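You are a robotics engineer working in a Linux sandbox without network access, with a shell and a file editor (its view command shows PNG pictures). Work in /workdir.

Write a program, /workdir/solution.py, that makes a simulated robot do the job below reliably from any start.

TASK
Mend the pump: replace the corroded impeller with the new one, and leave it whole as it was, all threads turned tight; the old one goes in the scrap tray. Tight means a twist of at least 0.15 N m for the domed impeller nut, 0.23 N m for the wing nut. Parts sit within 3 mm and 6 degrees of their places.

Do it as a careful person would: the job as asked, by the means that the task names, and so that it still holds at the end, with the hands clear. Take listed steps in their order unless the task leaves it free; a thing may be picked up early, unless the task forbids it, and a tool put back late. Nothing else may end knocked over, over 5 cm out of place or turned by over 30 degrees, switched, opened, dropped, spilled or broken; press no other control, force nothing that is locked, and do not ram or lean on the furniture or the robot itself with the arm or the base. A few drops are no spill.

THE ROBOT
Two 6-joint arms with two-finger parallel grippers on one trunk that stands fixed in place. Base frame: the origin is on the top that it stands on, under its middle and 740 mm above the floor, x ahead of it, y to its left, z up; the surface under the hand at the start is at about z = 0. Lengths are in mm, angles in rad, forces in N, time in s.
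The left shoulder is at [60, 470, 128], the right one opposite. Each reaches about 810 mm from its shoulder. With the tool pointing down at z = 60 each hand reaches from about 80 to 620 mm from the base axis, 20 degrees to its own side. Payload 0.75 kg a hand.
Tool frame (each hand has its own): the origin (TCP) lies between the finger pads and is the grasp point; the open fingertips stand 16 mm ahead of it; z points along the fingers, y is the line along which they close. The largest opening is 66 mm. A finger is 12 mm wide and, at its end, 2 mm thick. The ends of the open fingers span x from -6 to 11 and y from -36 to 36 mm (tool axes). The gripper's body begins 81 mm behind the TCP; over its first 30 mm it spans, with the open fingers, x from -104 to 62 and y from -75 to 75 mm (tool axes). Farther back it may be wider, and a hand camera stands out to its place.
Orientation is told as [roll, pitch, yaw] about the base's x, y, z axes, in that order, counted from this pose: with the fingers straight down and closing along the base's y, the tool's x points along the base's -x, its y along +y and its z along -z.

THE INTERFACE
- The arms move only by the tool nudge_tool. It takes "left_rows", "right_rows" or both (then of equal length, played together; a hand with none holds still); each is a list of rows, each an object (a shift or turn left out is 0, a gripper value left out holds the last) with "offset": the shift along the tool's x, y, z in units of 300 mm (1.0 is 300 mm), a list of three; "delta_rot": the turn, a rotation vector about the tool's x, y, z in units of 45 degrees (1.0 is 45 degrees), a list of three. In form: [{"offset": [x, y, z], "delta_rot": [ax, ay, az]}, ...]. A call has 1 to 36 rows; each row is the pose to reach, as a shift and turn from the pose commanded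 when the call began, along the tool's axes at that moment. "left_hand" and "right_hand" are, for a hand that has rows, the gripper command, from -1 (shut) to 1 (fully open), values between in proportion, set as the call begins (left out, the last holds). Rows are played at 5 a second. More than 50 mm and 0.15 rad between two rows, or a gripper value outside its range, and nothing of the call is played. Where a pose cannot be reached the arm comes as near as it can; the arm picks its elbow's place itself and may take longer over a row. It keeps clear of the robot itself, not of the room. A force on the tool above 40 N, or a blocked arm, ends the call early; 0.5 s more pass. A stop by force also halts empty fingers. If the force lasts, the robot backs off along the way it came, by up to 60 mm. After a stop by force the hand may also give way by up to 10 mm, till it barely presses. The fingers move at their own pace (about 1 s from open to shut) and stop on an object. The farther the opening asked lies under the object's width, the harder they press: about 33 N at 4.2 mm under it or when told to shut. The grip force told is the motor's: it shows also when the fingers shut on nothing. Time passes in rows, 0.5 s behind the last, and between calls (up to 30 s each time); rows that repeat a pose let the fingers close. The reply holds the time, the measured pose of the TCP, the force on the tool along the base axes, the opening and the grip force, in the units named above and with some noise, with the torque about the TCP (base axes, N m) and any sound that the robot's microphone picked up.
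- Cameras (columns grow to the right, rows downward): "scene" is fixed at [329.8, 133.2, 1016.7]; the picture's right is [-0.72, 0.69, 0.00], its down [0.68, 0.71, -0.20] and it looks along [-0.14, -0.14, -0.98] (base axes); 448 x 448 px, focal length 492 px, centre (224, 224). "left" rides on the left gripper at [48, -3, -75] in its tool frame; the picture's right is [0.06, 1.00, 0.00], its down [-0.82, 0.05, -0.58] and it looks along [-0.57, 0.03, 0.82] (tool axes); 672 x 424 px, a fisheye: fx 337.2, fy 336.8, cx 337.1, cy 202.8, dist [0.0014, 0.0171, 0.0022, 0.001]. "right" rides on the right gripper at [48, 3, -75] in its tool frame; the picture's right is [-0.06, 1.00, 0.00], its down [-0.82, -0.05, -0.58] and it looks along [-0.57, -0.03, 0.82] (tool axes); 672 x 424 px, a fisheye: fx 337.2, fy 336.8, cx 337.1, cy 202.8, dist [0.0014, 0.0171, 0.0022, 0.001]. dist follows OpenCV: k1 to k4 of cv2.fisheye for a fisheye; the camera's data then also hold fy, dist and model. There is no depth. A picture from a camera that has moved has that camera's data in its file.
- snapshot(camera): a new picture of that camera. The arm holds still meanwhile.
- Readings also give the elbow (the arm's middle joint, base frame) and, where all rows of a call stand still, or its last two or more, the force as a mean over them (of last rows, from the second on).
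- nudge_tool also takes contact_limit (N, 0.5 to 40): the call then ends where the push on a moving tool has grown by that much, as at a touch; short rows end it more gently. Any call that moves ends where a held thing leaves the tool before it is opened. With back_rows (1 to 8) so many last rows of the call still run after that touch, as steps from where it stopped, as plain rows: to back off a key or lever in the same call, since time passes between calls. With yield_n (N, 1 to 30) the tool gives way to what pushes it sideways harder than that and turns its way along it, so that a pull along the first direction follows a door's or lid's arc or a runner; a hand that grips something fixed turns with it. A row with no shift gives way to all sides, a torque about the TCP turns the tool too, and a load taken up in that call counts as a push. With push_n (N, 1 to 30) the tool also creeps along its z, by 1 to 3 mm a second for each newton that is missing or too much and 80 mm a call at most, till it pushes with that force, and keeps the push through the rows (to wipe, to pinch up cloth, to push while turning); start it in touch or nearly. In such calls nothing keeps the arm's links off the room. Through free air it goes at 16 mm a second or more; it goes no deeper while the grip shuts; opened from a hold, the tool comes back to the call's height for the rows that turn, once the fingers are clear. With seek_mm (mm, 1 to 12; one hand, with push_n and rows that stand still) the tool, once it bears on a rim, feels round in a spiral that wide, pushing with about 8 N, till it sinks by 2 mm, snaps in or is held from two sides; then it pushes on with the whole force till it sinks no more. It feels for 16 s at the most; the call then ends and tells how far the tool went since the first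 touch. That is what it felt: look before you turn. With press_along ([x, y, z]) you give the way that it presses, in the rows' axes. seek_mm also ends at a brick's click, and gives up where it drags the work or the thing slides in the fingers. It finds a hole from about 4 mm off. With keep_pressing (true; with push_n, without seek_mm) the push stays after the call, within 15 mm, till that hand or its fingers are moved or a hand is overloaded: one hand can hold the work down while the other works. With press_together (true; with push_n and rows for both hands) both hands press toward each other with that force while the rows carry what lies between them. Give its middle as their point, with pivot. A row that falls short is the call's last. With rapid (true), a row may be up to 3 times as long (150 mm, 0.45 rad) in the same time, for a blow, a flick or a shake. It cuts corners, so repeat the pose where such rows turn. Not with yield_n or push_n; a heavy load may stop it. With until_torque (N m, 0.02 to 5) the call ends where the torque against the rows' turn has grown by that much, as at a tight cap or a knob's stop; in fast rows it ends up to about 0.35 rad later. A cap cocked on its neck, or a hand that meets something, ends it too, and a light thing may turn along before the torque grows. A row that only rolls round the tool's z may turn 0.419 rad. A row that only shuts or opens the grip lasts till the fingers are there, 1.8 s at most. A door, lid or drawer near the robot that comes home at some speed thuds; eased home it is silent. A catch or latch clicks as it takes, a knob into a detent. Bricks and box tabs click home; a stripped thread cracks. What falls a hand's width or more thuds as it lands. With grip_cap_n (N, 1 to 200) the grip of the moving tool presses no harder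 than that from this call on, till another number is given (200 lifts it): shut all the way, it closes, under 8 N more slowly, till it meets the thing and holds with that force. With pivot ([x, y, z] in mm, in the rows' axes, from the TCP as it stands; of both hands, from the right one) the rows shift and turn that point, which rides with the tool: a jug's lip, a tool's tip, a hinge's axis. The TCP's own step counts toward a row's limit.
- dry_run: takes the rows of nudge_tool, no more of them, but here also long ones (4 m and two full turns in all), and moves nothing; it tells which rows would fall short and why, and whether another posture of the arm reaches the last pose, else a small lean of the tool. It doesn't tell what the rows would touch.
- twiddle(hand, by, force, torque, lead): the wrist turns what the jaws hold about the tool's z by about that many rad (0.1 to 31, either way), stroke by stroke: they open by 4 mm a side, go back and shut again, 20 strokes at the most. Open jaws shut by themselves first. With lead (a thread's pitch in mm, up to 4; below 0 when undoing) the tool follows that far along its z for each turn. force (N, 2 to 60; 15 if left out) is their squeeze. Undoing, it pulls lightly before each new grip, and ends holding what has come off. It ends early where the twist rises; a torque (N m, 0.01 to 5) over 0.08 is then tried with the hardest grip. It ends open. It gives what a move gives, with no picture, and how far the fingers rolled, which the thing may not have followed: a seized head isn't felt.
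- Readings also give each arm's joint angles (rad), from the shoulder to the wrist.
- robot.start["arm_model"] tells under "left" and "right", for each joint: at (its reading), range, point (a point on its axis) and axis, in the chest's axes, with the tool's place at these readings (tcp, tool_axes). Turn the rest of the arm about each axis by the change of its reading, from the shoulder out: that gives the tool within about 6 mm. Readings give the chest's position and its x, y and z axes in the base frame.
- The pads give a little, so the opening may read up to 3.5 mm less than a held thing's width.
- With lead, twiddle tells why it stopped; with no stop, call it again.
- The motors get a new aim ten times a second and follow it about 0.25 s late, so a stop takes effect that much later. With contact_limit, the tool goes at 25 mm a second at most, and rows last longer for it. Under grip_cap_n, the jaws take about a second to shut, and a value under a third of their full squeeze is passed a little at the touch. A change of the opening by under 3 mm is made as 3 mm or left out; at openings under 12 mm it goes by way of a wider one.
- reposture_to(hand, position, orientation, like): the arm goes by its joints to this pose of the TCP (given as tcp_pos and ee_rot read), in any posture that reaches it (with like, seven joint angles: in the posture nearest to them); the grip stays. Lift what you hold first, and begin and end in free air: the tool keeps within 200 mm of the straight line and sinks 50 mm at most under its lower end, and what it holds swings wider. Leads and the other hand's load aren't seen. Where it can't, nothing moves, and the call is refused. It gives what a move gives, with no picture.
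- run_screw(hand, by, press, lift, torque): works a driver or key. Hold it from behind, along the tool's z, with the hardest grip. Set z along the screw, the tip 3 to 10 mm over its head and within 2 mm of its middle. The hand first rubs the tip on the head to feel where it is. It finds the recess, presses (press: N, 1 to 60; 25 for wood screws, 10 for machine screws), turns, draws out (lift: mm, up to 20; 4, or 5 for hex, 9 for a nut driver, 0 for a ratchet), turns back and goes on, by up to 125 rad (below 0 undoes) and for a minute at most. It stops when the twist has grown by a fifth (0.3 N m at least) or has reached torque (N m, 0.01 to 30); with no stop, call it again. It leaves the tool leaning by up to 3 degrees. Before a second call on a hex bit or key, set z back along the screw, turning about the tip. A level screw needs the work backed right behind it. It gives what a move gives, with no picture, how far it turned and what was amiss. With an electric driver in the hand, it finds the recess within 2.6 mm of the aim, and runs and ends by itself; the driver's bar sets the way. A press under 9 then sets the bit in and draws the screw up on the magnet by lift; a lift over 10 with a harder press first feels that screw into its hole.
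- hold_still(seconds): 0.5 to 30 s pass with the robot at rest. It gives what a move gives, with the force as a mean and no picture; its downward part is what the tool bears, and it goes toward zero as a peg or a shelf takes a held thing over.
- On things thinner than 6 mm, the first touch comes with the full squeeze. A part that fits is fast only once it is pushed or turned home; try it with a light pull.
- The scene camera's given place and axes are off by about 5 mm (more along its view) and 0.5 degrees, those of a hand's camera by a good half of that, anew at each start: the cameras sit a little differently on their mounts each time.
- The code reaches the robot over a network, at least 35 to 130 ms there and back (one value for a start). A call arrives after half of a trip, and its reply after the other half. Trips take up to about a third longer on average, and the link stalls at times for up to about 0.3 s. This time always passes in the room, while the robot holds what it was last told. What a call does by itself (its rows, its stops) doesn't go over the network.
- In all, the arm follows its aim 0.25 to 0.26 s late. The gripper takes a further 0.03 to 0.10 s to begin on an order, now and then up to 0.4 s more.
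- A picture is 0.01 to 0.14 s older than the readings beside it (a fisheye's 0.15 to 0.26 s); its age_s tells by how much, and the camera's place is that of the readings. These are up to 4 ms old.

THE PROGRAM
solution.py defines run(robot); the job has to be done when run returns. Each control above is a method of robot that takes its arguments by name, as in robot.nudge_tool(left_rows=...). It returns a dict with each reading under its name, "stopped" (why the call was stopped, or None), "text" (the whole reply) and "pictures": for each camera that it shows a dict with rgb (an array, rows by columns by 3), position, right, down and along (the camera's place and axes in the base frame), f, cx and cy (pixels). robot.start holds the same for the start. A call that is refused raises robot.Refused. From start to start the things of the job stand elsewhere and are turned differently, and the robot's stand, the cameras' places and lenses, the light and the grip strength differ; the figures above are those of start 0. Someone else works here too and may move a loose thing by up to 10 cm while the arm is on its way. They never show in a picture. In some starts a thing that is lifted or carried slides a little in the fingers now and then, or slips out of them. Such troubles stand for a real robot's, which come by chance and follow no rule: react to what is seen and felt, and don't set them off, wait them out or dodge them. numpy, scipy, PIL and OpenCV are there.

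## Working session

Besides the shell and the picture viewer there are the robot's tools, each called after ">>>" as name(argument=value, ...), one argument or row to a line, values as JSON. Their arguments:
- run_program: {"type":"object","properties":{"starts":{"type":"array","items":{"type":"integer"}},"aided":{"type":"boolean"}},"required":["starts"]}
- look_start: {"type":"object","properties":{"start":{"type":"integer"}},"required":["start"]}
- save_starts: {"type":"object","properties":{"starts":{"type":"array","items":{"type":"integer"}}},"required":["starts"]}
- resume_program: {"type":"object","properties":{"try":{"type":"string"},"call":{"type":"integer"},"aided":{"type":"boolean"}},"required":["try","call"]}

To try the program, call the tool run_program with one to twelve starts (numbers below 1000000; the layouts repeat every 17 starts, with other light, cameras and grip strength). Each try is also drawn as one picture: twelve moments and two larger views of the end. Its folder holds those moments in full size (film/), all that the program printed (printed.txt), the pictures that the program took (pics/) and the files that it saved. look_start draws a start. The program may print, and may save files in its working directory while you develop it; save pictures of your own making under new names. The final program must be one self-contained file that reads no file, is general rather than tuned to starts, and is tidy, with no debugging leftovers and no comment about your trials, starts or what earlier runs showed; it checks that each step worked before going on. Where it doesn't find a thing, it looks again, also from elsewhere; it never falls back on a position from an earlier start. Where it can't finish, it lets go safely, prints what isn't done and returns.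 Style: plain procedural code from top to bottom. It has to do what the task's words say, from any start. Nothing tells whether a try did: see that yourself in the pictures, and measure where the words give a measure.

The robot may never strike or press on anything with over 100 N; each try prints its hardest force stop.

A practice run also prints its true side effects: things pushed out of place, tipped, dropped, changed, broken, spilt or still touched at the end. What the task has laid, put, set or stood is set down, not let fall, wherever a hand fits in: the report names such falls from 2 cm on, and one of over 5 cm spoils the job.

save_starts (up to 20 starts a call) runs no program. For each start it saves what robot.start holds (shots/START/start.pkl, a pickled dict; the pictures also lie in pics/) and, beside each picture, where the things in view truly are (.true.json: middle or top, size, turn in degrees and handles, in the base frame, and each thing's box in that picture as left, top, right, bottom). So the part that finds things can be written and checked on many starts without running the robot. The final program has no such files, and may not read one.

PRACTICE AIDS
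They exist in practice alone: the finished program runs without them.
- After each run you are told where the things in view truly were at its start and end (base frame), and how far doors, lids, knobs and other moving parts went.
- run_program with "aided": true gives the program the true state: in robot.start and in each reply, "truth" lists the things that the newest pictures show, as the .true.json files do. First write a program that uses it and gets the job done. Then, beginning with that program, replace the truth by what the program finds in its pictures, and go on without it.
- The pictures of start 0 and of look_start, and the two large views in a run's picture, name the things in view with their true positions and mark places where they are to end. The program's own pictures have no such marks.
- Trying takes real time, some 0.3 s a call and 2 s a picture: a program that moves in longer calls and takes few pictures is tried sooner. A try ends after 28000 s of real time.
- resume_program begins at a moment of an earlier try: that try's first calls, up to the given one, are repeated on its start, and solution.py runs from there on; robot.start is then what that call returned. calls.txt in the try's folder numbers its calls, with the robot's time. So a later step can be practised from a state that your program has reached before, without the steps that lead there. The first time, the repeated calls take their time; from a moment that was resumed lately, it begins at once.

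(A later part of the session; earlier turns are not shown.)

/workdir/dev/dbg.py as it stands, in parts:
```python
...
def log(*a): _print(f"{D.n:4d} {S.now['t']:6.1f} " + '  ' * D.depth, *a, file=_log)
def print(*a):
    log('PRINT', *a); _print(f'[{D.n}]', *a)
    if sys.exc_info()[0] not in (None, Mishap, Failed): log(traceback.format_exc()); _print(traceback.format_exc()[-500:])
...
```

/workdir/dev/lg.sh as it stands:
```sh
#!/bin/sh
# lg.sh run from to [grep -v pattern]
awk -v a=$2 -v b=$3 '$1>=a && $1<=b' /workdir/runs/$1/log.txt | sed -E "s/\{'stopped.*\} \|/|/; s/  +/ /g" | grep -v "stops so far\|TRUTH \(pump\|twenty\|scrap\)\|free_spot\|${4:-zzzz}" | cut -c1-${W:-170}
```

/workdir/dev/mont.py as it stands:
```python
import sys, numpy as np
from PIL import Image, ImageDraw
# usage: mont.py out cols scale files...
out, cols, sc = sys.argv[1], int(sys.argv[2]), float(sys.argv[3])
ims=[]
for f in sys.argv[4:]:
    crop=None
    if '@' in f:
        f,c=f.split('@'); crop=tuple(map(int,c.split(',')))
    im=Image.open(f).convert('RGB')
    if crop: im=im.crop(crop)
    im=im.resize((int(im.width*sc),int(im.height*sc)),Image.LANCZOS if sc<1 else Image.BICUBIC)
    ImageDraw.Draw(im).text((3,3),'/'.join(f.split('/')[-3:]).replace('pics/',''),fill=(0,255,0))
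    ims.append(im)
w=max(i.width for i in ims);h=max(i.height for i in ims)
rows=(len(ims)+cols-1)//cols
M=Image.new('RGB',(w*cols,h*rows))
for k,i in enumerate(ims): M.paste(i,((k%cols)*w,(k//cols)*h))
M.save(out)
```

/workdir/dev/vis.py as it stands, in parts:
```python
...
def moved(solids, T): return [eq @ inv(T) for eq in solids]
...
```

>>> run_program(
  starts=[360,361,362,363,364,365,366,367,368,369,370,371],
  aided=true,
)

```text
start 360: the program ran to its end; ended at 1299 s after 670 calls; force stops 0; side effects: none; picture: runs/097_start360/film.png
truly, at the start (base frame, mm): new impeller middle [39.0, -188.0, 10.0], turned 55.0 degrees; blue pump casing middle [171.0, 70.0, 125.0], turned -90.0 degrees; domed impeller nut middle [160.0, 70.0, 136.0], turned -90.0 degrees; wing nut middle [160.0, 128.0, 138.0], turned -90.0 degrees; wing nut middle [160.0, 12.0, 138.0], turned -90.0 degrees; corroded impeller middle [160.0, 70.0, 117.0], turned -90.0 degrees; scrap top [220.0, -208.0, 4.0], turned -98.0 degrees; pump leaflet middle [447.0, -51.0, 133.0], turned -79.0 degrees; scrap tray middle [220.0, -208.0, 16.0], turned -98.0 degrees; twenty tooth gear middle [400.0, 350.0, 10.0], turned -82.0 degrees
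truly, at the end (base frame, mm): blue pump casing middle [171.0, 70.0, 125.0], turned -89.0 degrees; domed impeller nut middle [160.0, 70.0, 136.0], turned 84.0 degrees; wing nut middle [160.0, 128.0, 138.0], turned 37.0 degrees; wing nut middle [160.0, 12.0, 138.0], turned -158.0 degrees; corroded impeller middle [222.0, -211.0, 14.0], turned -152.0 degrees; scrap top [220.0, -208.0, 4.0], turned -98.0 degrees; twenty tooth gear middle [400.0, 350.0, 10.0], turned -82.0 degrees; scrap tray middle [220.0, -208.0, 16.0], turned -98.0 degrees; pump leaflet middle [447.0, -51.0, 133.0], turned -79.0 degrees
[670] The pump is mended.
end t 1299.2 calls 670 cpu 93

start 361: the program ran to its end; ended at 1181 s after 633 calls; force stops 0; side effects: none; picture: runs/097_start361/film.png
truly, at the start (base frame, mm): new impeller middle [221.0, -57.0, 10.0], turned -38.0 degrees; blue pump casing middle [172.0, 70.0, 125.0], turned -90.0 degrees; domed impeller nut middle [160.0, 70.0, 136.0], turned -90.0 degrees; wing nut middle [160.0, 128.0, 138.0], turned -90.0 degrees; wing nut middle [160.0, 12.0, 138.0], turned -90.0 degrees; corroded impeller middle [160.0, 70.0, 117.0], turned -90.0 degrees; scrap top [205.0, -252.0, 4.0], turned -71.0 degrees; pump leaflet middle [449.0, -28.0, 133.0], turned -95.0 degrees; scrap tray middle [205.0, -252.0, 16.0], turned -71.0 degrees; twenty tooth gear middle [400.0, 350.0, 10.0], turned -82.0 degrees
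truly, at the end (base frame, mm): blue pump casing middle [172.0, 70.0, 125.0], turned -90.0 degrees; domed impeller nut middle [160.0, 70.0, 136.0], turned 21.0 degrees; wing nut middle [160.0, 128.0, 138.0], turned -158.0 degrees; wing nut middle [160.0, 12.0, 138.0], turned 21.0 degrees; corroded impeller middle [212.0, -255.0, 14.0], turned -154.0 degrees; scrap top [205.0, -252.0, 4.0], turned -71.0 degrees; twenty tooth gear middle [400.0, 350.0, 10.0], turned -82.0 degrees; scrap tray middle [205.0, -252.0, 16.0], turned -71.0 degrees
[633] The pump is mended.
end t 1181.3 calls 633 cpu 92

start 362: the program ran to its end; ended at 1284 s after 685 calls; force stops 0; side effects: none; picture: runs/097_start362/film.png
truly, at the start (base frame, mm): new impeller middle [19.0, -229.0, 10.0], turned -128.0 degrees; blue pump casing middle [171.0, 70.0, 125.0], turned -90.0 degrees; domed impeller nut middle [160.0, 70.0, 136.0], turned -90.0 degrees; wing nut middle [160.0, 128.0, 138.0], turned -90.0 degrees; wing nut middle [160.0, 12.0, 138.0], turned -90.0 degrees; corroded impeller middle [160.0, 70.0, 117.0], turned -90.0 degrees; scrap top [261.0, -236.0, 4.0], turned -94.0 degrees; pump leaflet middle [458.0, 12.0, 133.0], turned -89.0 degrees; scrap tray middle [261.0, -236.0, 16.0], turned -94.0 degrees; twenty tooth gear middle [400.0, 350.0, 10.0], turned -82.0 degrees
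truly, at the end (base frame, mm): blue pump casing middle [172.0, 70.0, 125.0], turned -90.0 degrees; domed impeller nut middle [160.0, 70.0, 136.0], turned -51.0 degrees; wing nut middle [160.0, 128.0, 138.0], turned 28.0 degrees; wing nut middle [160.0, 12.0, 138.0], turned 158.0 degrees; corroded impeller middle [264.0, -235.0, 14.0], turned -152.0 degrees; scrap top [261.0, -236.0, 4.0], turned -94.0 degrees; twenty tooth gear middle [400.0, 350.0, 10.0], turned -82.0 degrees; scrap tray middle [261.0, -236.0, 16.0], turned -94.0 degrees
[177] Mishap: the wing nut has slipped out of the fingers.
[489] Mishap: the wing nut has slipped out of the fingers.
[685] The pump is mended.
end t 1283.9 calls 685 cpu 107

start 363: the program ran to its end; ended at 1270 s after 670 calls; force stops 0; side effects: none; picture: runs/097_start363/film.png
truly, at the start (base frame, mm): new impeller middle [174.0, -48.0, 10.0], turned 167.0 degrees; blue pump casing middle [171.0, 70.0, 125.0], turned -90.0 degrees; domed impeller nut middle [160.0, 70.0, 136.0], turned -90.0 degrees; wing nut middle [160.0, 128.0, 138.0], turned -90.0 degrees; wing nut middle [160.0, 12.0, 138.0], turned -90.0 degrees; scrap top [111.0, -201.0, 4.0], turned -68.0 degrees; pump leaflet middle [416.0, 44.0, 133.0], turned -89.0 degrees; twenty tooth gear middle [400.0, 350.0, 10.0], turned -82.0 degrees; scrap tray middle [111.0, -201.0, 16.0], turned -68.0 degrees
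truly, at the end (base frame, mm): blue pump casing middle [172.0, 70.0, 125.0], turned -90.0 degrees; domed impeller nut middle [160.0, 70.0, 136.0], turned -37.0 degrees; wing nut middle [160.0, 128.0, 138.0], turned -169.0 degrees; wing nut middle [160.0, 12.0, 138.0], turned -158.0 degrees; corroded impeller middle [111.0, -195.0, 14.0], turned -148.0 degrees; scrap top [111.0, -201.0, 4.0], turned -68.0 degrees; twenty tooth gear middle [400.0, 350.0, 10.0], turned -82.0 degrees; scrap tray middle [111.0, -201.0, 16.0], turned -68.0 degrees; pump leaflet middle [416.0, 44.0, 133.0], turned -89.0 degrees
[670] The pump is mended.
end t 1269.8 calls 670 cpu 84

start 364: the program ran to its end; ended at 1266 s after 653 calls; force stops 0; side effects: none; picture: runs/097_start364/film.png
truly, at the start (base frame, mm): new impeller middle [123.0, -147.0, 10.0], turned 71.0 degrees; blue pump casing middle [172.0, 70.0, 125.0], turned -90.0 degrees; domed impeller nut middle [160.0, 70.0, 136.0], turned -90.0 degrees; wing nut middle [160.0, 128.0, 138.0], turned -90.0 degrees; wing nut middle [160.0, 12.0, 138.0], turned -90.0 degrees; corroded impeller middle [160.0, 70.0, 117.0], turned -90.0 degrees; scrap top [308.0, -256.0, 4.0], turned -70.0 degrees; pump leaflet middle [394.0, 83.0, 133.0], turned -84.0 degrees; scrap tray middle [308.0, -256.0, 16.0], turned -70.0 degrees; twenty tooth gear middle [400.0, 350.0, 10.0], turned -82.0 degrees
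truly, at the end (base frame, mm): blue pump casing middle [172.0, 70.0, 125.0], turned -90.0 degrees; domed impeller nut middle [160.0, 70.0, 136.0], turned -53.0 degrees; wing nut middle [160.0, 128.0, 138.0], turned -18.0 degrees; wing nut middle [160.0, 12.0, 138.0], turned 37.0 degrees; corroded impeller middle [312.0, -251.0, 14.0], turned -2.0 degrees; scrap top [308.0, -256.0, 4.0], turned -70.0 degrees; twenty tooth gear middle [400.0, 350.0, 10.0], turned -82.0 degrees; scrap tray middle [308.0, -256.0, 16.0], turned -70.0 degrees; pump leaflet middle [394.0, 83.0, 133.0], turned -84.0 degrees
[653] The pump is mended.
end t 1266.0 calls 653 cpu 103

start 365: the program ran to its end; ended at 1271 s after 704 calls; force stops 0; side effects: none; picture: runs/097_start365/film.png
truly, at the start (base frame, mm): new impeller middle [190.0, -77.0, 10.0], turned 130.0 degrees; blue pump casing middle [172.0, 70.0, 125.0], turned -90.0 degrees; domed impeller nut middle [160.0, 70.0, 136.0], turned -90.0 degrees; wing nut middle [160.0, 128.0, 138.0], turned -90.0 degrees; wing nut middle [160.0, 12.0, 138.0], turned -90.0 degrees; corroded impeller middle [160.0, 70.0, 117.0], turned -90.0 degrees; scrap top [104.0, -259.0, 4.0], turned 108.0 degrees; pump leaflet middle [405.0, 79.0, 133.0], turned -109.0 degrees; scrap tray middle [104.0, -259.0, 16.0], turned 108.0 degrees; twenty tooth gear middle [400.0, 350.0, 10.0], turned -82.0 degrees
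truly, at the end (base frame, mm): blue pump casing middle [171.0, 71.0, 125.0], turned -90.0 degrees; domed impeller nut middle [160.0, 70.0, 136.0], turned -52.0 degrees; wing nut middle [160.0, 128.0, 138.0], turned 8.0 degrees; wing nut middle [160.0, 12.0, 138.0], turned 36.0 degrees; corroded impeller middle [103.0, -260.0, 14.0], turned -149.0 degrees; scrap top [104.0, -259.0, 4.0], turned 108.0 degrees; twenty tooth gear middle [400.0, 350.0, 10.0], turned -82.0 degrees; scrap tray middle [104.0, -259.0, 16.0], turned 108.0 degrees; pump leaflet middle [405.0, 79.0, 133.0], turned -109.0 degrees
[315] Mishap: the fingers closed to 27.4 mm instead of 22.3.
[704] The pump is mended.
end t 1270.9 calls 704 cpu 91

start 366: the program ran to its end; ended at 1194 s after 638 calls; force stops 0; side effects: none; picture: runs/097_start366/film.png
truly, at the start (base frame, mm): new impeller middle [295.0, -5.0, 10.0], turned 155.0 degrees; blue pump casing middle [128.0, -70.0, 125.0], turned 90.0 degrees; domed impeller nut middle [140.0, -70.0, 136.0], turned 90.0 degrees; wing nut middle [140.0, -128.0, 138.0], turned 90.0 degrees; wing nut middle [140.0, -12.0, 138.0], turned 90.0 degrees; scrap top [112.0, 166.0, 4.0], turned 59.0 degrees; scrap tray middle [112.0, 166.0, 16.0], turned 59.0 degrees
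truly, at the end (base frame, mm): new impeller middle [140.0, -70.0, 117.0], turned 88.0 degrees; blue pump casing middle [129.0, -70.0, 125.0], turned 90.0 degrees; domed impeller nut middle [140.0, -70.0, 136.0], turned -171.0 degrees; wing nut middle [140.0, -128.0, 138.0], turned -67.0 degrees; wing nut middle [140.0, -12.0, 138.0], turned -71.0 degrees; corroded impeller middle [116.0, 167.0, 14.0], turned 122.0 degrees; scrap top [113.0, 165.0, 4.0], turned 59.0 degrees; scrap tray middle [113.0, 165.0, 16.0], turned 59.0 degrees
[638] The pump is mended.
end t 1193.5 calls 638 cpu 83

start 367: the program ran to its end; ended at 1310 s after 702 calls; force stops 0; side effects: none; picture: runs/097_start367/film.png
truly, at the start (base frame, mm): new impeller middle [119.0, 232.0, 10.0], turned 122.0 degrees; blue pump casing middle [172.0, 70.0, 125.0], turned -90.0 degrees; domed impeller nut middle [160.0, 70.0, 136.0], turned -90.0 degrees; wing nut middle [160.0, 128.0, 138.0], turned -90.0 degrees; wing nut middle [160.0, 12.0, 138.0], turned -90.0 degrees; corroded impeller middle [160.0, 70.0, 117.0], turned -90.0 degrees; scrap top [84.0, -279.0, 4.0], turned -77.0 degrees; pump leaflet middle [460.0, 41.0, 133.0], turned -86.0 degrees; twenty tooth gear middle [400.0, 350.0, 10.0], turned -82.0 degrees
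truly, at the end (base frame, mm): blue pump casing middle [171.0, 70.0, 125.0], turned -90.0 degrees; domed impeller nut middle [160.0, 70.0, 136.0], turned -81.0 degrees; wing nut middle [160.0, 128.0, 138.0], turned -3.0 degrees; wing nut middle [160.0, 12.0, 138.0], turned 156.0 degrees; corroded impeller middle [90.0, -275.0, 14.0], turned -151.0 degrees; scrap top [84.0, -278.0, 4.0], turned -77.0 degrees; twenty tooth gear middle [400.0, 350.0, 10.0], turned -82.0 degrees; scrap tray middle [84.0, -278.0, 16.0], turned -77.0 degrees
[196] Mishap: the wing nut has slid in the fingers.
[702] The pump is mended.
end t 1310.3 calls 702 cpu 94

start 368: the program ran to its end; ended at 1372 s after 753 calls; force stops 0; side effects: pm impeller old was dropped, not set down; picture: runs/097_start368/film.png
truly, at the start (base frame, mm): new impeller middle [279.0, 10.0, 10.0], turned -32.0 degrees; blue pump casing middle [128.0, -20.0, 125.0], turned 90.0 degrees; domed impeller nut middle [140.0, -20.0, 136.0], turned 90.0 degrees; wing nut middle [140.0, -78.0, 138.0], turned 90.0 degrees; wing nut middle [140.0, 38.0, 138.0], turned 90.0 degrees; corroded impeller middle [140.0, -20.0, 117.0], turned 90.0 degrees; scrap top [170.0, 187.0, 4.0], turned 66.0 degrees; scrap tray middle [170.0, 187.0, 16.0], turned 66.0 degrees
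truly, at the end (base frame, mm): shaft seal middle [140.0, -20.0, 103.0], turned 89.0 degrees; new impeller middle [140.0, -20.0, 117.0], turned 88.0 degrees; blue pump casing middle [129.0, -20.0, 125.0], turned 90.0 degrees; domed impeller nut middle [140.0, -20.0, 136.0], turned 178.0 degrees; wing nut middle [140.0, -78.0, 138.0], turned -50.0 degrees; wing nut middle [140.0, 38.0, 138.0], turned -71.0 degrees; corroded impeller middle [174.0, 186.0, 14.0], turned 149.0 degrees; scrap top [170.0, 187.0, 4.0], turned 66.0 degrees; scrap tray middle [170.0, 187.0, 16.0], turned 66.0 degrees
[305] Mishap: the corroded impeller has slipped out of the fingers.
[374] Mishap: the domed nut has slipped out of the fingers.
[753] The pump is mended.
end t 1372.2 calls 753 cpu 110

start 369: the program ran to its end; ended at 1222 s after 679 calls; force stops 0; side effects: none; picture: runs/097_start369/film.png
truly, at the start (base frame, mm): new impeller middle [282.0, 258.0, 10.0], turned 14.0 degrees; blue pump casing middle [128.0, -20.0, 125.0], turned 90.0 degrees; domed impeller nut middle [140.0, -20.0, 136.0], turned 90.0 degrees; wing nut middle [140.0, -78.0, 138.0], turned 90.0 degrees; wing nut middle [140.0, 38.0, 138.0], turned 90.0 degrees; corroded impeller middle [140.0, -20.0, 117.0], turned 90.0 degrees; scrap top [115.0, 173.0, 4.0], turned 130.0 degrees; scrap tray middle [115.0, 173.0, 16.0], turned 130.0 degrees
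truly, at the end (base frame, mm): new impeller middle [140.0, -20.0, 117.0], turned 89.0 degrees; blue pump casing middle [129.0, -20.0, 125.0], turned 90.0 degrees; domed impeller nut middle [140.0, -20.0, 136.0], turned 100.0 degrees; wing nut middle [140.0, -78.0, 138.0], turned -57.0 degrees; wing nut middle [140.0, 38.0, 138.0], turned -57.0 degrees; corroded impeller middle [116.0, 170.0, 14.0], turned 88.0 degrees; scrap top [115.0, 173.0, 4.0], turned 130.0 degrees; scrap tray middle [115.0, 173.0, 16.0], turned 130.0 degrees
[679] The pump is mended.
end t 1222.4 calls 679 cpu 90

start 370: the program ran to its end; ended at 1194 s after 646 calls; force stops 0; side effects: none; picture: runs/097_start370/film.png
truly, at the start (base frame, mm): new impeller middle [174.0, 224.0, 10.0], turned 54.0 degrees; blue pump casing middle [172.0, 70.0, 125.0], turned -90.0 degrees; domed impeller nut middle [160.0, 70.0, 136.0], turned -90.0 degrees; wing nut middle [160.0, 128.0, 138.0], turned -90.0 degrees; wing nut middle [160.0, 12.0, 138.0], turned -90.0 degrees; corroded impeller middle [160.0, 70.0, 117.0], turned -90.0 degrees; scrap top [167.0, -306.0, 4.0], turned -62.0 degrees; pump leaflet middle [430.0, 74.0, 133.0], turned -106.0 degrees; scrap tray middle [167.0, -306.0, 16.0], turned -62.0 degrees; twenty tooth gear middle [400.0, 350.0, 10.0], turned -82.0 degrees
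truly, at the end (base frame, mm): blue pump casing middle [171.0, 70.0, 125.0], turned -90.0 degrees; domed impeller nut middle [160.0, 70.0, 136.0], turned -36.0 degrees; wing nut middle [160.0, 128.0, 138.0], turned 29.0 degrees; wing nut middle [160.0, 12.0, 138.0], turned 6.0 degrees; corroded impeller middle [170.0, -307.0, 14.0], turned -149.0 degrees; scrap top [167.0, -306.0, 4.0], turned -62.0 degrees; twenty tooth gear middle [400.0, 350.0, 10.0], turned -82.0 degrees; scrap tray middle [167.0, -306.0, 16.0], turned -62.0 degrees; pump leaflet middle [430.0, 74.0, 133.0], turned -106.0 degrees
[646] The pump is mended.
end t 1193.8 calls 646 cpu 87

start 371: the program ran to its end; ended at 1311 s after 723 calls; force stops 0; side effects: none; picture: runs/097_start371/film.png
truly, at the start (base frame, mm): new impeller middle [77.0, -154.0, 10.0], turned -30.0 degrees; blue pump casing middle [172.0, -30.0, 125.0], turned -90.0 degrees; domed impeller nut middle [160.0, -30.0, 136.0], turned -90.0 degrees; wing nut middle [160.0, 28.0, 138.0], turned -90.0 degrees; wing nut middle [160.0, -88.0, 138.0], turned -90.0 degrees; scrap top [138.0, -304.0, 4.0], turned -110.0 degrees; scrap tray middle [138.0, -304.0, 16.0], turned -110.0 degrees; twenty tooth gear middle [400.0, 250.0, 10.0], turned -82.0 degrees
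truly, at the end (base frame, mm): new impeller middle [160.0, -30.0, 117.0], turned -91.0 degrees; blue pump casing middle [171.0, -31.0, 125.0], turned -90.0 degrees; domed impeller nut middle [160.0, -30.0, 136.0], turned -25.0 degrees; wing nut middle [160.0, 28.0, 138.0], turned 178.0 degrees; wing nut middle [160.0, -88.0, 138.0], turned -68.0 degrees; corroded impeller middle [140.0, -310.0, 14.0], turned -61.0 degrees; scrap top [138.0, -304.0, 4.0], turned -110.0 degrees; twenty tooth gear middle [400.0, 250.0, 10.0], turned -82.0 degrees; scrap tray middle [138.0, -304.0, 16.0], turned -110.0 degrees; pump leaflet middle [476.0, -115.0, 133.0], turned -79.0 degrees
[723] The pump is mended.
end t 1311.1 calls 723 cpu 84
```

```bash
cd /workdir/dev; W=200 ./lg.sh 097_start368 286 345 "fit pump\|fit WING\|fit DOMED\|fit IMP" | head -120; cat ../runs/097_start368/printed.txt; ls ../runs/097_start368
```

```text
 286 585.8 TRUTH domed impeller nut (177.0, -216.0, 10.0, 127.0, 0)
 286 587.2 - press right 4.50 => None | r [ 180.6 -217.6 19.7] yaw 162.9 lean 0.7 q6 -1.81 F [-0.4, -2.3, 14.8] T [-0.23, 0.04, -0.02] w 18.7 g 33.2
 286 587.2 > release domed nut
 290 591.4 - see_loose pic290 domed nut => True 
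 291 592.7 - travel left [310. 399.5 320. ] yaw -0.0 lean 0.0 => None | l [311.4 398.9 320.1] yaw -0.2 lean 0.1 q6 0.27 F [-0.2, 0.3, 0.9] T [-0.03, 0.0, 0.01] w 65.9 g 0.1
 292 600.1 - travel right [ 310. -399.5 320. ] yaw -0.0 lean 0.0 => None | r [ 309.5 -401.1 316. ] yaw 0.1 lean 1.3 q6 0.19 F [-1.3, -0.4, -1.3] T [0.04, -0.01, 0.02] w 34.9 g 0.1
 293 600.1 ======== step 5 scrap corroded impeller cpu 52
 293 600.1 - plan corroded impeller left [178.7 183.7 4. ] => [ns, 1.32] 
 293 600.1 > take corroded impeller left ns
 294 606.9 - travel left [141.9 -16.4 171.1] yaw -60.1 lean 11.5 42 => None | l [138.4 -17.9 168.9] yaw -60.2 lean 11.7 q6 0.42 F [0.2, 0.1, 1.2] T [0.01, 0.03, 0.01] w 42.1 g 0.1
 296 608.3 - travel left [144.8 -19.6 153.5] yaw -60.2 lean 11.5 42 => None | l [146.3 -19.2 154.5] yaw -60.1 lean 11.3 q6 0.40 F [-0.6, -0.5, 1.0] T [0.07, -0.03, 0.0] w 42.1 g 0.0
 301 613.2 - trim left [146.5 -22.5 137.8] yaw -60.2 lean 11.5 1.00 => None | miss [-0.4 -0.6 0.8 -0.3 -0. -0. ]
 302 614.8 - shut_on left 22.30 2.50 => None l [146.4 -22.7 137.1] yaw -60.2 lean 11.2 q6 0.40 F [-0.4, -0.5, 0.2] T [0.05, 0.1, 0.01] w 22.0 g 32.7
 304 614.8 TRUTH corroded impeller (141.0, -21.0, 146.0, 90.0, 1)
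 304 618.3 - target_now corroded impeller [178.7 183.7 4. ] => [178.7 183.7 4. ] yaw 120.0 lean 0.0 
 304 618.3 > hover corroded impeller [178.7 183.7 4. ] yaw 120.0 lean 0.0 110
 305 618.3 TRUTH corroded impeller (176.0, 187.0, 14.0, 139.0, 0)
 305 618.3 !! stopped in row 14 (left hand): the held thing left the tool; the commanded pose is now the measured one ['heard: thud', 'stopped in row 14 (left hand): the held thing left the tool; the 
 305 621.9 PRINT Mishap: the corroded impeller has slipped out of the fingers.
 305 621.9 > back_off
 307 626.1 > hunt corroded impeller
 308 629.4 - travel left [310. 399.5 320. ] yaw -0.0 lean 0.0 => None | l [308.3 395.9 321.4] yaw -0.3 lean 0.6 q6 0.29 F [-1.6, 0.0, -2.2] T [-0.04, 0.01, 0.0] w 40.7 g 0.1
 309 630.4 - travel right [ 310. -399.5 320. ] yaw -0.0 lean 0.0 => None | r [ 306.9 -400.1 321.9] yaw 0.3 lean 0.7 q6 0.20 F [0.1, -0.9, -0.6] T [0.04, -0.04, -0.01] w 34.9 g 0.1
 310 630.4 - newcomers corroded impeller => [[184. 182.2 10. ], [153.7 -17.9 120. ]] 
 310 630.4 > inspect corroded impeller
 311 635.1 - travel left [184. 182.2 68. ] yaw -0.0 lean 0.0 42 => None | l [188.4 184.6 67.7] yaw 0.2 lean 0.5 q6 1.17 F [-0.6, -0.5, -0.4] T [0.01, 0.04, -0.04] w 40.7 g 0.1
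 312 635.1 - see_loose pic312 corroded impeller => True 
 312 635.1 - plan corroded impeller left [178.7 183.7 4. ] => [ns, 0.99] 
 312 635.1 > take corroded impeller left ns
 313 647.1 - travel left [184.3 182.9 86.4] yaw -39.9 lean 0.0 42 => None | l [184.7 183.1 84.3] yaw -39.7 lean 0.5 q6 0.47 F [-0.3, 0.0, -2.1] T [0.03, -0.03, 0.06] w 40.7 g 0.0
 314 647.1 - see_loose pic314 corroded impeller => True 
 315 649.1 - travel left [184.4 183.6 53. ] yaw -39.4 lean 0.0 42 => None | l [184.3 184.1 53.4] yaw -39.6 lean 0.4 q6 0.48 F [0.5, -0.1, 0.8] T [-0.03, -0.02, -0.02] w 40.7 g 0.0
 316 649.1 - see_loose pic316 corroded impeller => True 
 317 651.1 - trim left [184.4 183.6 35.9] yaw -39.9 lean 0.0 1.00 => None | miss [ 0.3 -0.2 -0.8 -0.1 -0.1 0.2]
 318 651.1 TRUTH corroded impeller (177.0, 187.0, 14.0, 139.0, 0)
 318 652.7 - shut_on left 22.30 2.50 => None l [184.5 182.9 36.5] yaw -40.1 lean 0.2 q6 0.47 F [-0.8, -0.4, 0.3] T [-0.02, -0.03, 0.02] w 22.0 g 32.9
 320 652.7 TRUTH corroded impeller (176.0, 187.0, 57.0, 139.0, 0)
 320 654.9 - target_now corroded impeller [178.7 183.7 4. ] => [178.7 183.7 4. ] yaw 30.0 lean 0.0 
 320 654.9 > hover corroded impeller [178.7 183.7 4. ] yaw 30.0 lean 0.0 110
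 321 654.9 TRUTH corroded impeller (174.0, 186.0, 121.0, 149.0, 0)
 321 657.1 - travel left [181.8 181.7 145. ] yaw -30.1 lean 0.5 => None | l [181.9 182. 144.2] yaw -30.3 lean 0.5 q6 0.66 F [-0.1, 0.2, -3.2] T [0.0, 0.0, -0.03] w 22.0 g 33.0
 322 657.1 > set_down corroded impeller [178.7 183.7 4. ] yaw 30.0 lean 0.0
 322 657.1 > hover corroded impeller [178.7 183.7 4. ] yaw 30.0 lean 0.0 14
 323 657.1 TRUTH corroded impeller (174.0, 185.0, 28.0, 150.0, 0)
 323 660.0 - travel left [181.7 181.8 49.1] yaw -29.7 lean 0.3 => None | l [181.9 181.1 50. ] yaw -29.3 lean 0.5 q6 0.68 F [0.0, 0.1, -0.6] T [0.03, -0.04, -0.02] w 22.0 g 33.0
 325 660.0 TRUTH corroded impeller (174.0, 186.0, 17.0, 149.0, 0)
 326 661.9 TRUTH corroded impeller (174.0, 186.0, 14.0, 149.0, 0)
 327 664.7 - press left 4.50 => None | l [182.9 182.1 36.5] yaw -30.7 lean 0.2 q6 0.64 F [-1.8, 2.7, 15.9] T [0.22, 0.05, -0.02] w 22.0 g 32.4
 327 664.7 > release corroded impeller
 331 669.3 - see_loose pic331 corroded impeller => True 
 333 673.5 - travel left [310. 399.5 320. ] yaw -0.0 lean 0.0 => None | l [308.4 396. 321.1] yaw -0.7 lean 0.7 q6 0.28 F [-1.6, 0.4, -1.0] T [-0.01, -0.01, 0.02] w 42.1 g 0.2
 334 674.5 - travel right [ 310. -399.5 320. ] yaw -0.0 lean 0.0 => None | r [ 310.9 -399.5 319.6] yaw -0.2 lean 0.1 q6 0.21 F [0.5, -0.6, 0.8] T [0.03, 0.01, 0.06] w 34.9 g 0.1
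 335 674.5 ======== step 6 push_on new impeller cpu 69
 335 674.5 - plan new impeller left None => [ns, 2.65] 
 335 674.5 - plan new impeller right None => [ns, 2.24] 
 335 674.5 > take new impeller right ns
 336 681.6 - travel right [281.2 -2.5 80.4] yaw 43.0 lean 11.5 42 => None | r [272.8 3. 78.3] yaw 43.9 lean 11.7 q6 0.39 F [-0.4, 0.8, 1.0] T [-0.04, 0.08, 0.03] w 41.8 g 0.0
 337 681.6 - keyed_side pic337 [286.2 6.3 0.1] yaw -31.8 lean 0.2 => [286.2 6.3 0.1] yaw -31.8 lean 0.2 
 337 681.6 - see_loose pic337 new impeller => True 
 338 683.6 - travel right [284.1 4.3 46.7] yaw 43.2 lean 11.5 42 => None | r [283.9 4.8 46.8] yaw 42.9 lean 11.6 q6 0.38 F [-0.3, 0.1, 0.8] T [0.0, 0.01, -0.03] w 41.8 g 0.1
 339 683.6 - keyed_side pic339 [286.9 6.8 -0.5] yaw -32.2 lean 0.6 => [286.9 6.8 -0.5] yaw -32.2 lean 0.6 
 339 683.6 - see_loose pic339 new impeller => True 
 342 687.6 - trim right [287. 7. 30.3] yaw 42.8 lean 11.5 1.00 => None | miss [-0.2 -0.2 0.4 0.7 0.2 -0.4]
 343 687.6 TRUTH new impeller (279.0, 9.0, 10.0, -32.0, 0)
 343 689.2 - shut_on right 22.30 2.50 => None r [287.6 7.6 30.3] yaw 43.2 lean 11.3 q6 0.38 F [-1.0, -0.7, -0.6] T [-0.03, -0.01, 0.02] w 22.3 g 33.4
 344 689.2 - keyed_side pic344 [286.1 5.7 -0. ] yaw -31.9 lean 0.2 => [286.1 5.7 -0. ] yaw -31.9 lean 0.2 
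 345 689.2 TRUTH new impeller (273.0, 2.0, 49.0, -32.0, 1)
 345 691.5 - target_now new impeller None => [146.4 -22.2 107. ] yaw 89.8 lean 0.0 
 345 691.5 > line_up new impeller <lambda> 142.00
[305] Mishap: the corroded impeller has slipped out of the fingers.
[374] Mishap: the domed nut has slipped out of the fingers.
[753] The pump is mended.
end t 1372.2 calls 753 cpu 110
calls.txt
film
film.png
fits.pkl
log.txt
pics
pics.pkl
printed.txt
replies.pkl
solution.py
states.pkl
```

```bash
cd /workdir/dev; cat s38.py; timeout 300 python s38.py 2>&1 | tail -70
```

```text
import re, glob, os
for f in sorted(glob.glob('../runs/0[2-6]*/log.txt')):
    L = open(f).read().split('\n')
    if not L[0].strip().startswith(('0 ', '1 ')): continue
    last = {}
    for i, l in enumerate(L):
        m = re.search(r'Mishap: the (.*?)(?: has)? slipped out', l)
        if m:
            name = {'casing': 'blue pump casing', 'domed nut': 'domed impeller nut'}.get(m[1], m[1])
            n = int(l.split()[0])
            before = [x for x in L[:i] if 'TRUTH ' + name in x and int(x.split()[0]) < n]
            after = [x for x in L if 'TRUTH ' + name in x and n <= int(x.split()[0]) <= n + 4]
            step = [x for x in L[:i] if '==== step' in x][-1].split('step')[1][:14]
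            g = lambda x: x.split(name)[1].strip().replace('.0', '')
            print(f.split('/')[2], n, step, name[:9], g(before[-1]) if before else '', '->', g(after[-1]) if after else '')
025_start0 135  1 lay_aside w wing nut (193, -269, 78, 60, 0) -> (193, -269, 11, 61, 0)
025_start0 269  2 lay_aside w wing nut (255, -210, 46, -144, 0) -> (243, -198, 8, -139, 90)
026_start0 285  5 scrap corro corroded  (139, -69, 148, 90, 1) -> (81, 10, 18, 129, 17)
028_start0 339  6 push_on new new impel (140, -70, 149, 90, 1) -> (140, -70, 117, 90, 0)
032_start1 276  5 scrap corro corroded  (258, -268, 120, 172, 1) -> (260, -269, 14, 172, 0)
033_start16 276  5 scrap corro corroded  (90, -68, 144, 93, 1) -> (45, 110, 10, 71, 0)
034_start16 303  5 scrap corro corroded  (9, 260, 117, -1, 2) -> (12, 309, 14, 4, 0)
034_start22 352  7 screw_on do domed imp (161, 72, 167, -25, 2) -> (182, 268, 10, -22, 0)
034_start22 596  10 screw_on w wing nut (251, 291, 56, -118, 1) -> (160, 12, 138, 28, 0)
038_start29 212  3 lay_aside c blue pump (129, -21, 170, 90, 1) -> (22, -173, 29, 122, 0)
038_start29 330  6 push_on new new impel (284, 265, 55, 14, 0) -> (276, 286, 10, -17, 0)
038_start29 544  9 screw_on wi wing nut (168, -280, 58, -91, 1) -> (268, -142, 11, 88, 0)
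038_start30 549  10 screw_on w wing nut (239, 248, 55, 31, 0) -> (178, 156, 11, 49, 0)
039_start45 496  9 screw_on wi wing nut (245, -178, 55, -90, 0) -> (210, -110, 11, -62, 0)
046_start200 268  5 scrap corro corroded  (159, 70, 145, -90, 1) -> (59, 45, 10, 74, 180)
046_start201 521  9 screw_on wi wing nut (158, -88, 172, -49, 1) -> (63, -185, 11, -24, 0)
046_start213 296  5 scrap corro corroded  (140, -70, 117, 97, 1) -> (140, -70, 117, 88, 0)
046_start254 154  2 lay_aside w wing nut (19, -240, 11, 120, 0) -> (220, -330, 11, 80, 0)
046_start254 266  5 scrap corro corroded  (90, -69, 142, 90, 1) -> (52, -23, 92, 154, 162)
048_start304 88  1 lay_aside w wing nut (160, 128, 138, -90, 0) -> (239, 321, 11, 67, 0)
048_start306 279  5 scrap corro corroded  (140, -70, 117, 90, 0) -> (140, -70, 117, 89, 0)
049_start313 97  1 lay_aside w wing nut (160, 14, 157, 92, 1) -> (216, 190, 11, 82, 0)
049_start313 165  2 lay_aside w wing nut (159, 130, 157, 93, 2) -> (252, 321, 11, 94, 0)
049_start318 504  9 screw_on wi wing nut (166, -280, 60, -91, 1) -> (271, -142, 11, -91, 0)
049_start319 290  5 scrap corro corroded  (160, 69, 140, -90, 1) -> (196, -131, 10, -112, 0)
049_start319 445  8 push_on cas blue pump (51, 210, 29, -90, 0) -> (50, 209, 29, -91, 0)
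049_start319 503  9 screw_on wi wing nut (162, 13, 174, 49, 1) -> (53, 221, 53, 26, 14)
050_start319 502  9 screw_on wi wing nut (161, 13, 176, 49, 0) -> (242, 77, 7, -71, 121)
051_start319 498  9 screw_on wi wing nut (131, 287, 11, -60, 0) -> (184, 358, 8, 94, 90)
051_start319 524  9 screw_on wi wing nut (213, 358, 40, 93, 89) -> (130, 285, 11, -68, 0)
052_start319 580  9 screw_on wi wing nut (54, 211, 74, -86, 107) -> (51, 203, 8, -72, 90)
057_start327 440  8 push_on cas blue pump (69, 230, 74, -91, 0) -> (75, 201, 29, -88, 0)
057_start330 97  1 lay_aside w wing nut (160, 128, 138, -90, 0) -> (191, 231, 11, 61, 0)
057_start330 173  2 lay_aside w wing nut (159, 131, 160, 91, 3) -> (191, 231, 11, 61, 0)
057_start330 281  5 scrap corro corroded  (160, 70, 117, -92, 0) -> (160, 70, 117, -90, 0)
057_start330 356  7 screw_on do domed imp (32, 199, 52, -53, 0) -> (216, 152, 10, 15, 90)
057_start330 406  7 screw_on do domed imp (12, 186, 40, 122, 90) -> (-31, 194, 10, -78, 90)
057_start332 197  3 lay_aside c blue pump (126, -72, 170, 90, 1) -> (44, -205, 29, -171, 0)
057_start334 294  5 scrap corro corroded  (140, -16, 147, 90, 1) -> (44, 56, 10, 9, 180)
058_start331 289  5 scrap corro corroded  (160, 70, 117, -85, 1) -> (160, 70, 117, -86, 0)
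061_start341 264  4 lay_aside d domed imp (160, 69, 155, -46, 1) -> (250, 104, 10, 16, 90)
061_start344 91  1 lay_aside w wing nut (160, 128, 138, -90, 0) -> (255, 104, 11, 89, 0)
061_start344 187  3 lay_aside c blue pump (171, 70, 125, -90, 0) -> (171, 71, 125, -90, 0)
061_start344 460  9 screw_on wi wing nut (58, 230, 11, 90, 1) -> (54, 228, 11, -1, 0)
061_start347 318  6 push_on new new impel (133, -138, 48, 71, 1) -> (212, -26, 10, -93, 0)
063_start324 320  4 lay_aside d domed imp (236, 284, 10, -158, 90) -> (226, 239, 10, 83, 0)
066_start341 436  7 screw_on do domed imp (190, 268, 71, 11, 26) -> (243, 306, 10, -57, 90)
067_start349 114  1 lay_aside w wing nut (141, -11, 163, -88, 0) -> (140, -128, 138, 90, 0)
067_start351 313  5 scrap corro corroded  (140, -19, 144, 90, 1) -> (493, -33, -730, 119, 180)
067_start356 448  8 push_on cas blue pump (127, -258, 72, 90, 0) -> (105, -235, 29, 86, 0)
067_start356 466  8 push_on cas blue pump (105, -235, 74, 86, 0) -> (106, -233, 29, 87, 0)
067_start356 482  8 push_on cas blue pump (106, -232, 73, 87, 0) -> (105, -232, 29, 87, 0)
```

```bash
cd /workdir/dev; grep "TRUTH corroded" ../runs/032_start1/log.txt | tail -12; echo; grep "TRUTH corroded" ../runs/034_start16/log.txt | tail -12; cat ../runs/034_start16/printed.txt; ls ../runs/034_start16; python mont.py /tmp/m.png 1 0.6 ../runs/034_start16/film.png
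```

```text
   0    0.0        TRUTH corroded impeller (160.0, 70.0, 117.0, -90.0, 0)
 273  543.7          TRUTH corroded impeller (160.0, 70.0, 145.0, -90.0, 1)
 274  547.0          TRUTH corroded impeller (258.0, -268.0, 120.0, 172.0, 1)
 276  552.5            TRUTH corroded impeller (260.0, -269.0, 14.0, 172.0, 0)
 289  582.2          TRUTH corroded impeller (260.0, -270.0, 14.0, 172.0, 0)
 291  583.8          TRUTH corroded impeller (258.0, -270.0, 58.0, 172.0, 0)
 292  586.0          TRUTH corroded impeller (260.0, -269.0, 123.0, 178.0, 0)
 294  588.2            TRUTH corroded impeller (261.0, -267.0, 28.0, 179.0, 0)
 296  590.9          TRUTH corroded impeller (261.0, -268.0, 17.0, 179.0, 1)
 297  592.8          TRUTH corroded impeller (261.0, -268.0, 14.0, 179.0, 0)
 299  595.6            TRUTH corroded impeller (261.0, -267.0, 14.0, 179.0, 0)

  14   33.5        TRUTH corroded impeller (90.0, -70.0, 117.0, 90.0, 0)
 295  581.8          TRUTH corroded impeller (90.0, -70.0, 117.0, 89.0, 0)
 298  584.9          TRUTH corroded impeller (90.0, -70.0, 117.0, 90.0, 1)
 300  586.5          TRUTH corroded impeller (90.0, -70.0, 143.0, 90.0, 1)
 301  589.9          TRUTH corroded impeller (9.0, 260.0, 117.0, -1.0, 2)
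 303  595.2            TRUTH corroded impeller (12.0, 309.0, 14.0, 4.0, 0)
 321  628.2          TRUTH corroded impeller (11.0, 309.0, 57.0, 4.0, 0)
 322  630.4          TRUTH corroded impeller (8.0, 264.0, 122.0, -62.0, 0)
 324  634.5            TRUTH corroded impeller (12.0, 258.0, 28.0, -61.0, 1)
 326  637.3          TRUTH corroded impeller (10.0, 262.0, 15.0, -61.0, 1)
 327  639.3          TRUTH corroded impeller (10.0, 262.0, 14.0, -61.0, 0)
[303] Mishap: the corroded impeller slipped out of the fingers.
[686] The pump is mended.
end t 1251.0 calls 686 cpu 52
calls.txt
film
film.png
fits.pkl
log.txt
pics
pics.pkl
printed.txt
replies.pkl
solution.py
states.pkl
```

View /tmp/m.png

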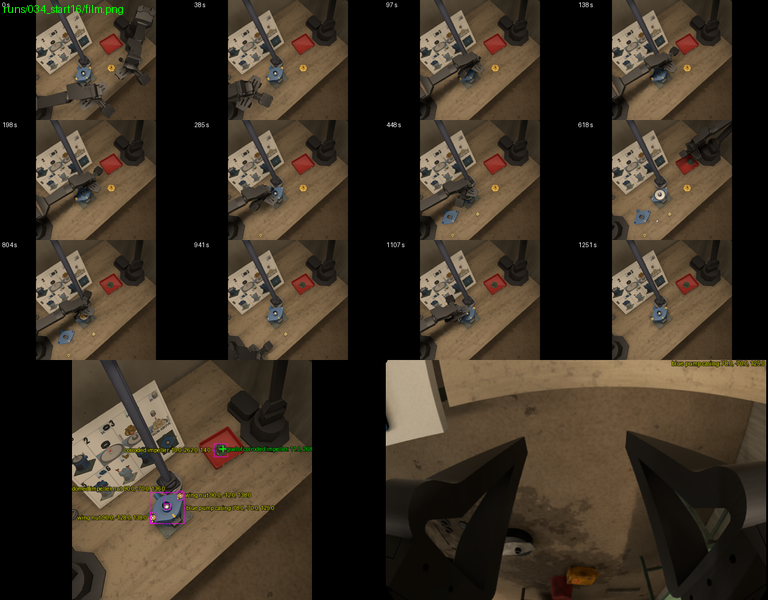

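```bash
cd /workdir/dev; python - <<'EOF'
import re, glob
import numpy as np
n=0; moved={}
for f in sorted(glob.glob('../runs/0[2-9]*/log.txt')):
    L = open(f).read().split('\n')
    P=[eval(l.split('scrap tray')[1]) for l in L if 'TRUTH scrap tray' in l]
    if P:
        n+=1; d=max(np.hypot(p[0]-P[0][0],p[1]-P[0][1]) for p in P)
        if d>4: print(f, d, P[0], P[-1])
    for l in L:
        if 'is not where it was' in l: moved[l.split('Mishap:')[1]]=moved.get(l.split('Mishap:')[1],0)+1
print(n, moved)
EOF
grep -l "hunt scrap" ../runs/*/log.txt
```

```text
../runs/071_start352/log.txt 6.708203932499369 (115.0, 173.0, 16.0, 130.0, 0) (112.0, 179.0, 16.0, 131.0, 0)
171 {' the domed nut is not where it was.': 13, ' the wing nut is not where it was.': 4, ' the tray is not where it was.': 7, ' the casing is not where it was.': 5, ' the corroded impeller is not where it was.': 18}
../runs/033_start16/log.txt
../runs/056_start200/log.txt
../runs/057_start334/log.txt
../runs/095_start352/log.txt
../runs/097_start364/log.txt
```

```bash
cd /workdir/dev; for r in 056_start200 057_start334 095_start352 097_start364; do echo == $r; grep -B4 -A3 "hunt scrap" ../runs/$r/log.txt | sed -E 's/  +/ /g' | cut -c1-170 | head -12; done
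```

```text
== 056_start200
 341 740.1 fit IMPELLER pic341 score 0.61 n 139 [ 177.4 -310.9 26.3] yaw -30.0 lean 0.8 off 
 341 740.1 fit IMPELLER pic341 score 0.61 n 142 [ 177.3 -310.8 26.4] yaw 0.9 lean 1.2 off 
 341 740.1 fit IMPELLER pic341 score 0.62 n 140 [ 177.5 -310.9 26.3] yaw -17.6 lean 0.8 off 
 341 740.1 - see_loose pic341 corroded impeller => True 
 342 740.1 > hunt scrap tray
 343 750.7 - travel right [ 173.6 -281.4 225. ] yaw -81.6 lean 0.0 66 => None | r [ 169.3 -278.5 221.9] yaw -80.5 lean 0.6 q6 2.46 F [-0.4, -0.7, -1.0] T [0.02, -0.02, 0.
 344 750.7 fit TRAY pic344 score 0.56 n 175 [ 177.6 -308.3 -1.6] yaw 117.6 lean 1.4 off 
 344 750.7 - find scrap tray [pic344] [] [ 178. -311.1 8.9] 200 => True 
== 057_start334
 321 641.0 fit IMPELLER pic321 score 0.53 n 183 [187.9 174. 24.2] yaw -56.9 lean 0.4 off 
 321 641.0 fit IMPELLER pic321 score 0.49 n 249 [177.9 172.9 36.9] yaw -11.1 lean 24.8 off 
 321 641.0 fit IMPELLER pic321 score 0.49 n 246 [179. 172.3 37.5] yaw -11.4 lean 24.8 off 
 321 641.0 - see_loose pic321 corroded impeller => True 
 322 641.0 > hunt scrap tray
 323 648.8 - travel left [214.8 162.6 225. ] yaw 158.2 lean 0.0 66 => None | l [214.6 162.8 221.7] yaw 158.2 lean 0.3 q6 -2.41 F [1.7, -2.7, 1.1] T [-0.02, 0.0, -0.03] w 
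 324 648.8 fit TRAY pic324 score 0.63 n 216 [175. 189. -4.6] yaw 65.4 lean 0.6 off 
 324 648.8 - find scrap tray [pic324] [] [186.9 173.7 12.1] 200 => True 
== 095_start352
 362 713.6 fit IMPELLER pic362 score 0.55 n 161 [109.5 162.4 25.7] yaw 44.6 lean 0.4 off 
 362 713.6 fit IMPELLER pic362 score 0.56 n 159 [109.6 162.5 25.8] yaw 12.8 lean 0.4 off 
 362 713.6 fit IMPELLER pic362 score 0.56 n 160 [109.6 162.5 25.8] yaw 13.0 lean 0.4 off 
 362 713.6 - see_loose pic362 corroded impeller => True 
 363 713.6 > hunt scrap tray
 364 724.2 - travel left [133.5 148.1 225. ] yaw 144.2 lean 0.0 66 => None | l [132.6 148.8 223.3] yaw 144.2 lean 0.4 q6 -2.38 F [-0.1, 0.7, -0.8] T [-0.01, -0.01, 0.01] 
 365 724.2 fit WING_NUT pic365 score 0.00 n 0 [ 258.8 -158. 1.6] yaw -91.1 lean 0.0 off [ 0. -0. -0. -0. 0. -0.]
 365 724.2 fit WING_NUT pic365 score 0.00 n 0 [ 180.5 -288.7 0.7] yaw -89.5 lean 0.0 off [ 0. 0. 0. -0. 0. 0.]
== 097_start364
 308 632.9 TRUTH corroded impeller (311.0, -257.0, 124.0, -1.0, 1)
 308 638.5 - travel right [ 322.6 -262.7 141.1] yaw 12.8 lean 21.0 => None | r [ 322.3 -260.7 140.2] yaw 12.9 lean 21.2 q6 0.40 F [-1.7, -0.2, -1.8] T [0.06, -0.05, -0.01
 309 638.5 fit IMPELLER pic309 score 0.57 n 231 [ 315.1 -261.8 114.3] yaw -0.1 lean 1.1 off [ 0.1 -0. 0.4 -0. 0. -0.1]
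 309 638.5 fit IMPELLER pic309 score 0.57 n 229 [ 315.1 -261.8 114.3] yaw 0.1 lean 1.1 off 
 309 638.5 > hunt scrap tray
 310 638.5 TRUTH corroded impeller (314.0, -231.0, 205.0, -112.0, 21)
 310 644.4 - travel right [ 319.2 -234.3 225. ] yaw -96.2 lean 0.0 66 => None | r [ 319.6 -235.5 223.6] yaw -96.4 lean 0.4 q6 2.47 F [2.0, 1.1, -1.0] T [0.0, 0.03, 0.03] 
 311 644.4 fit IMPELLER pic311 score 0.60 n 229 [ 319.2 -238.2 196.3] yaw -108.1 lean 21.2 off [-0. -0.3 -0.1 0.6 0.3 0.1]
```

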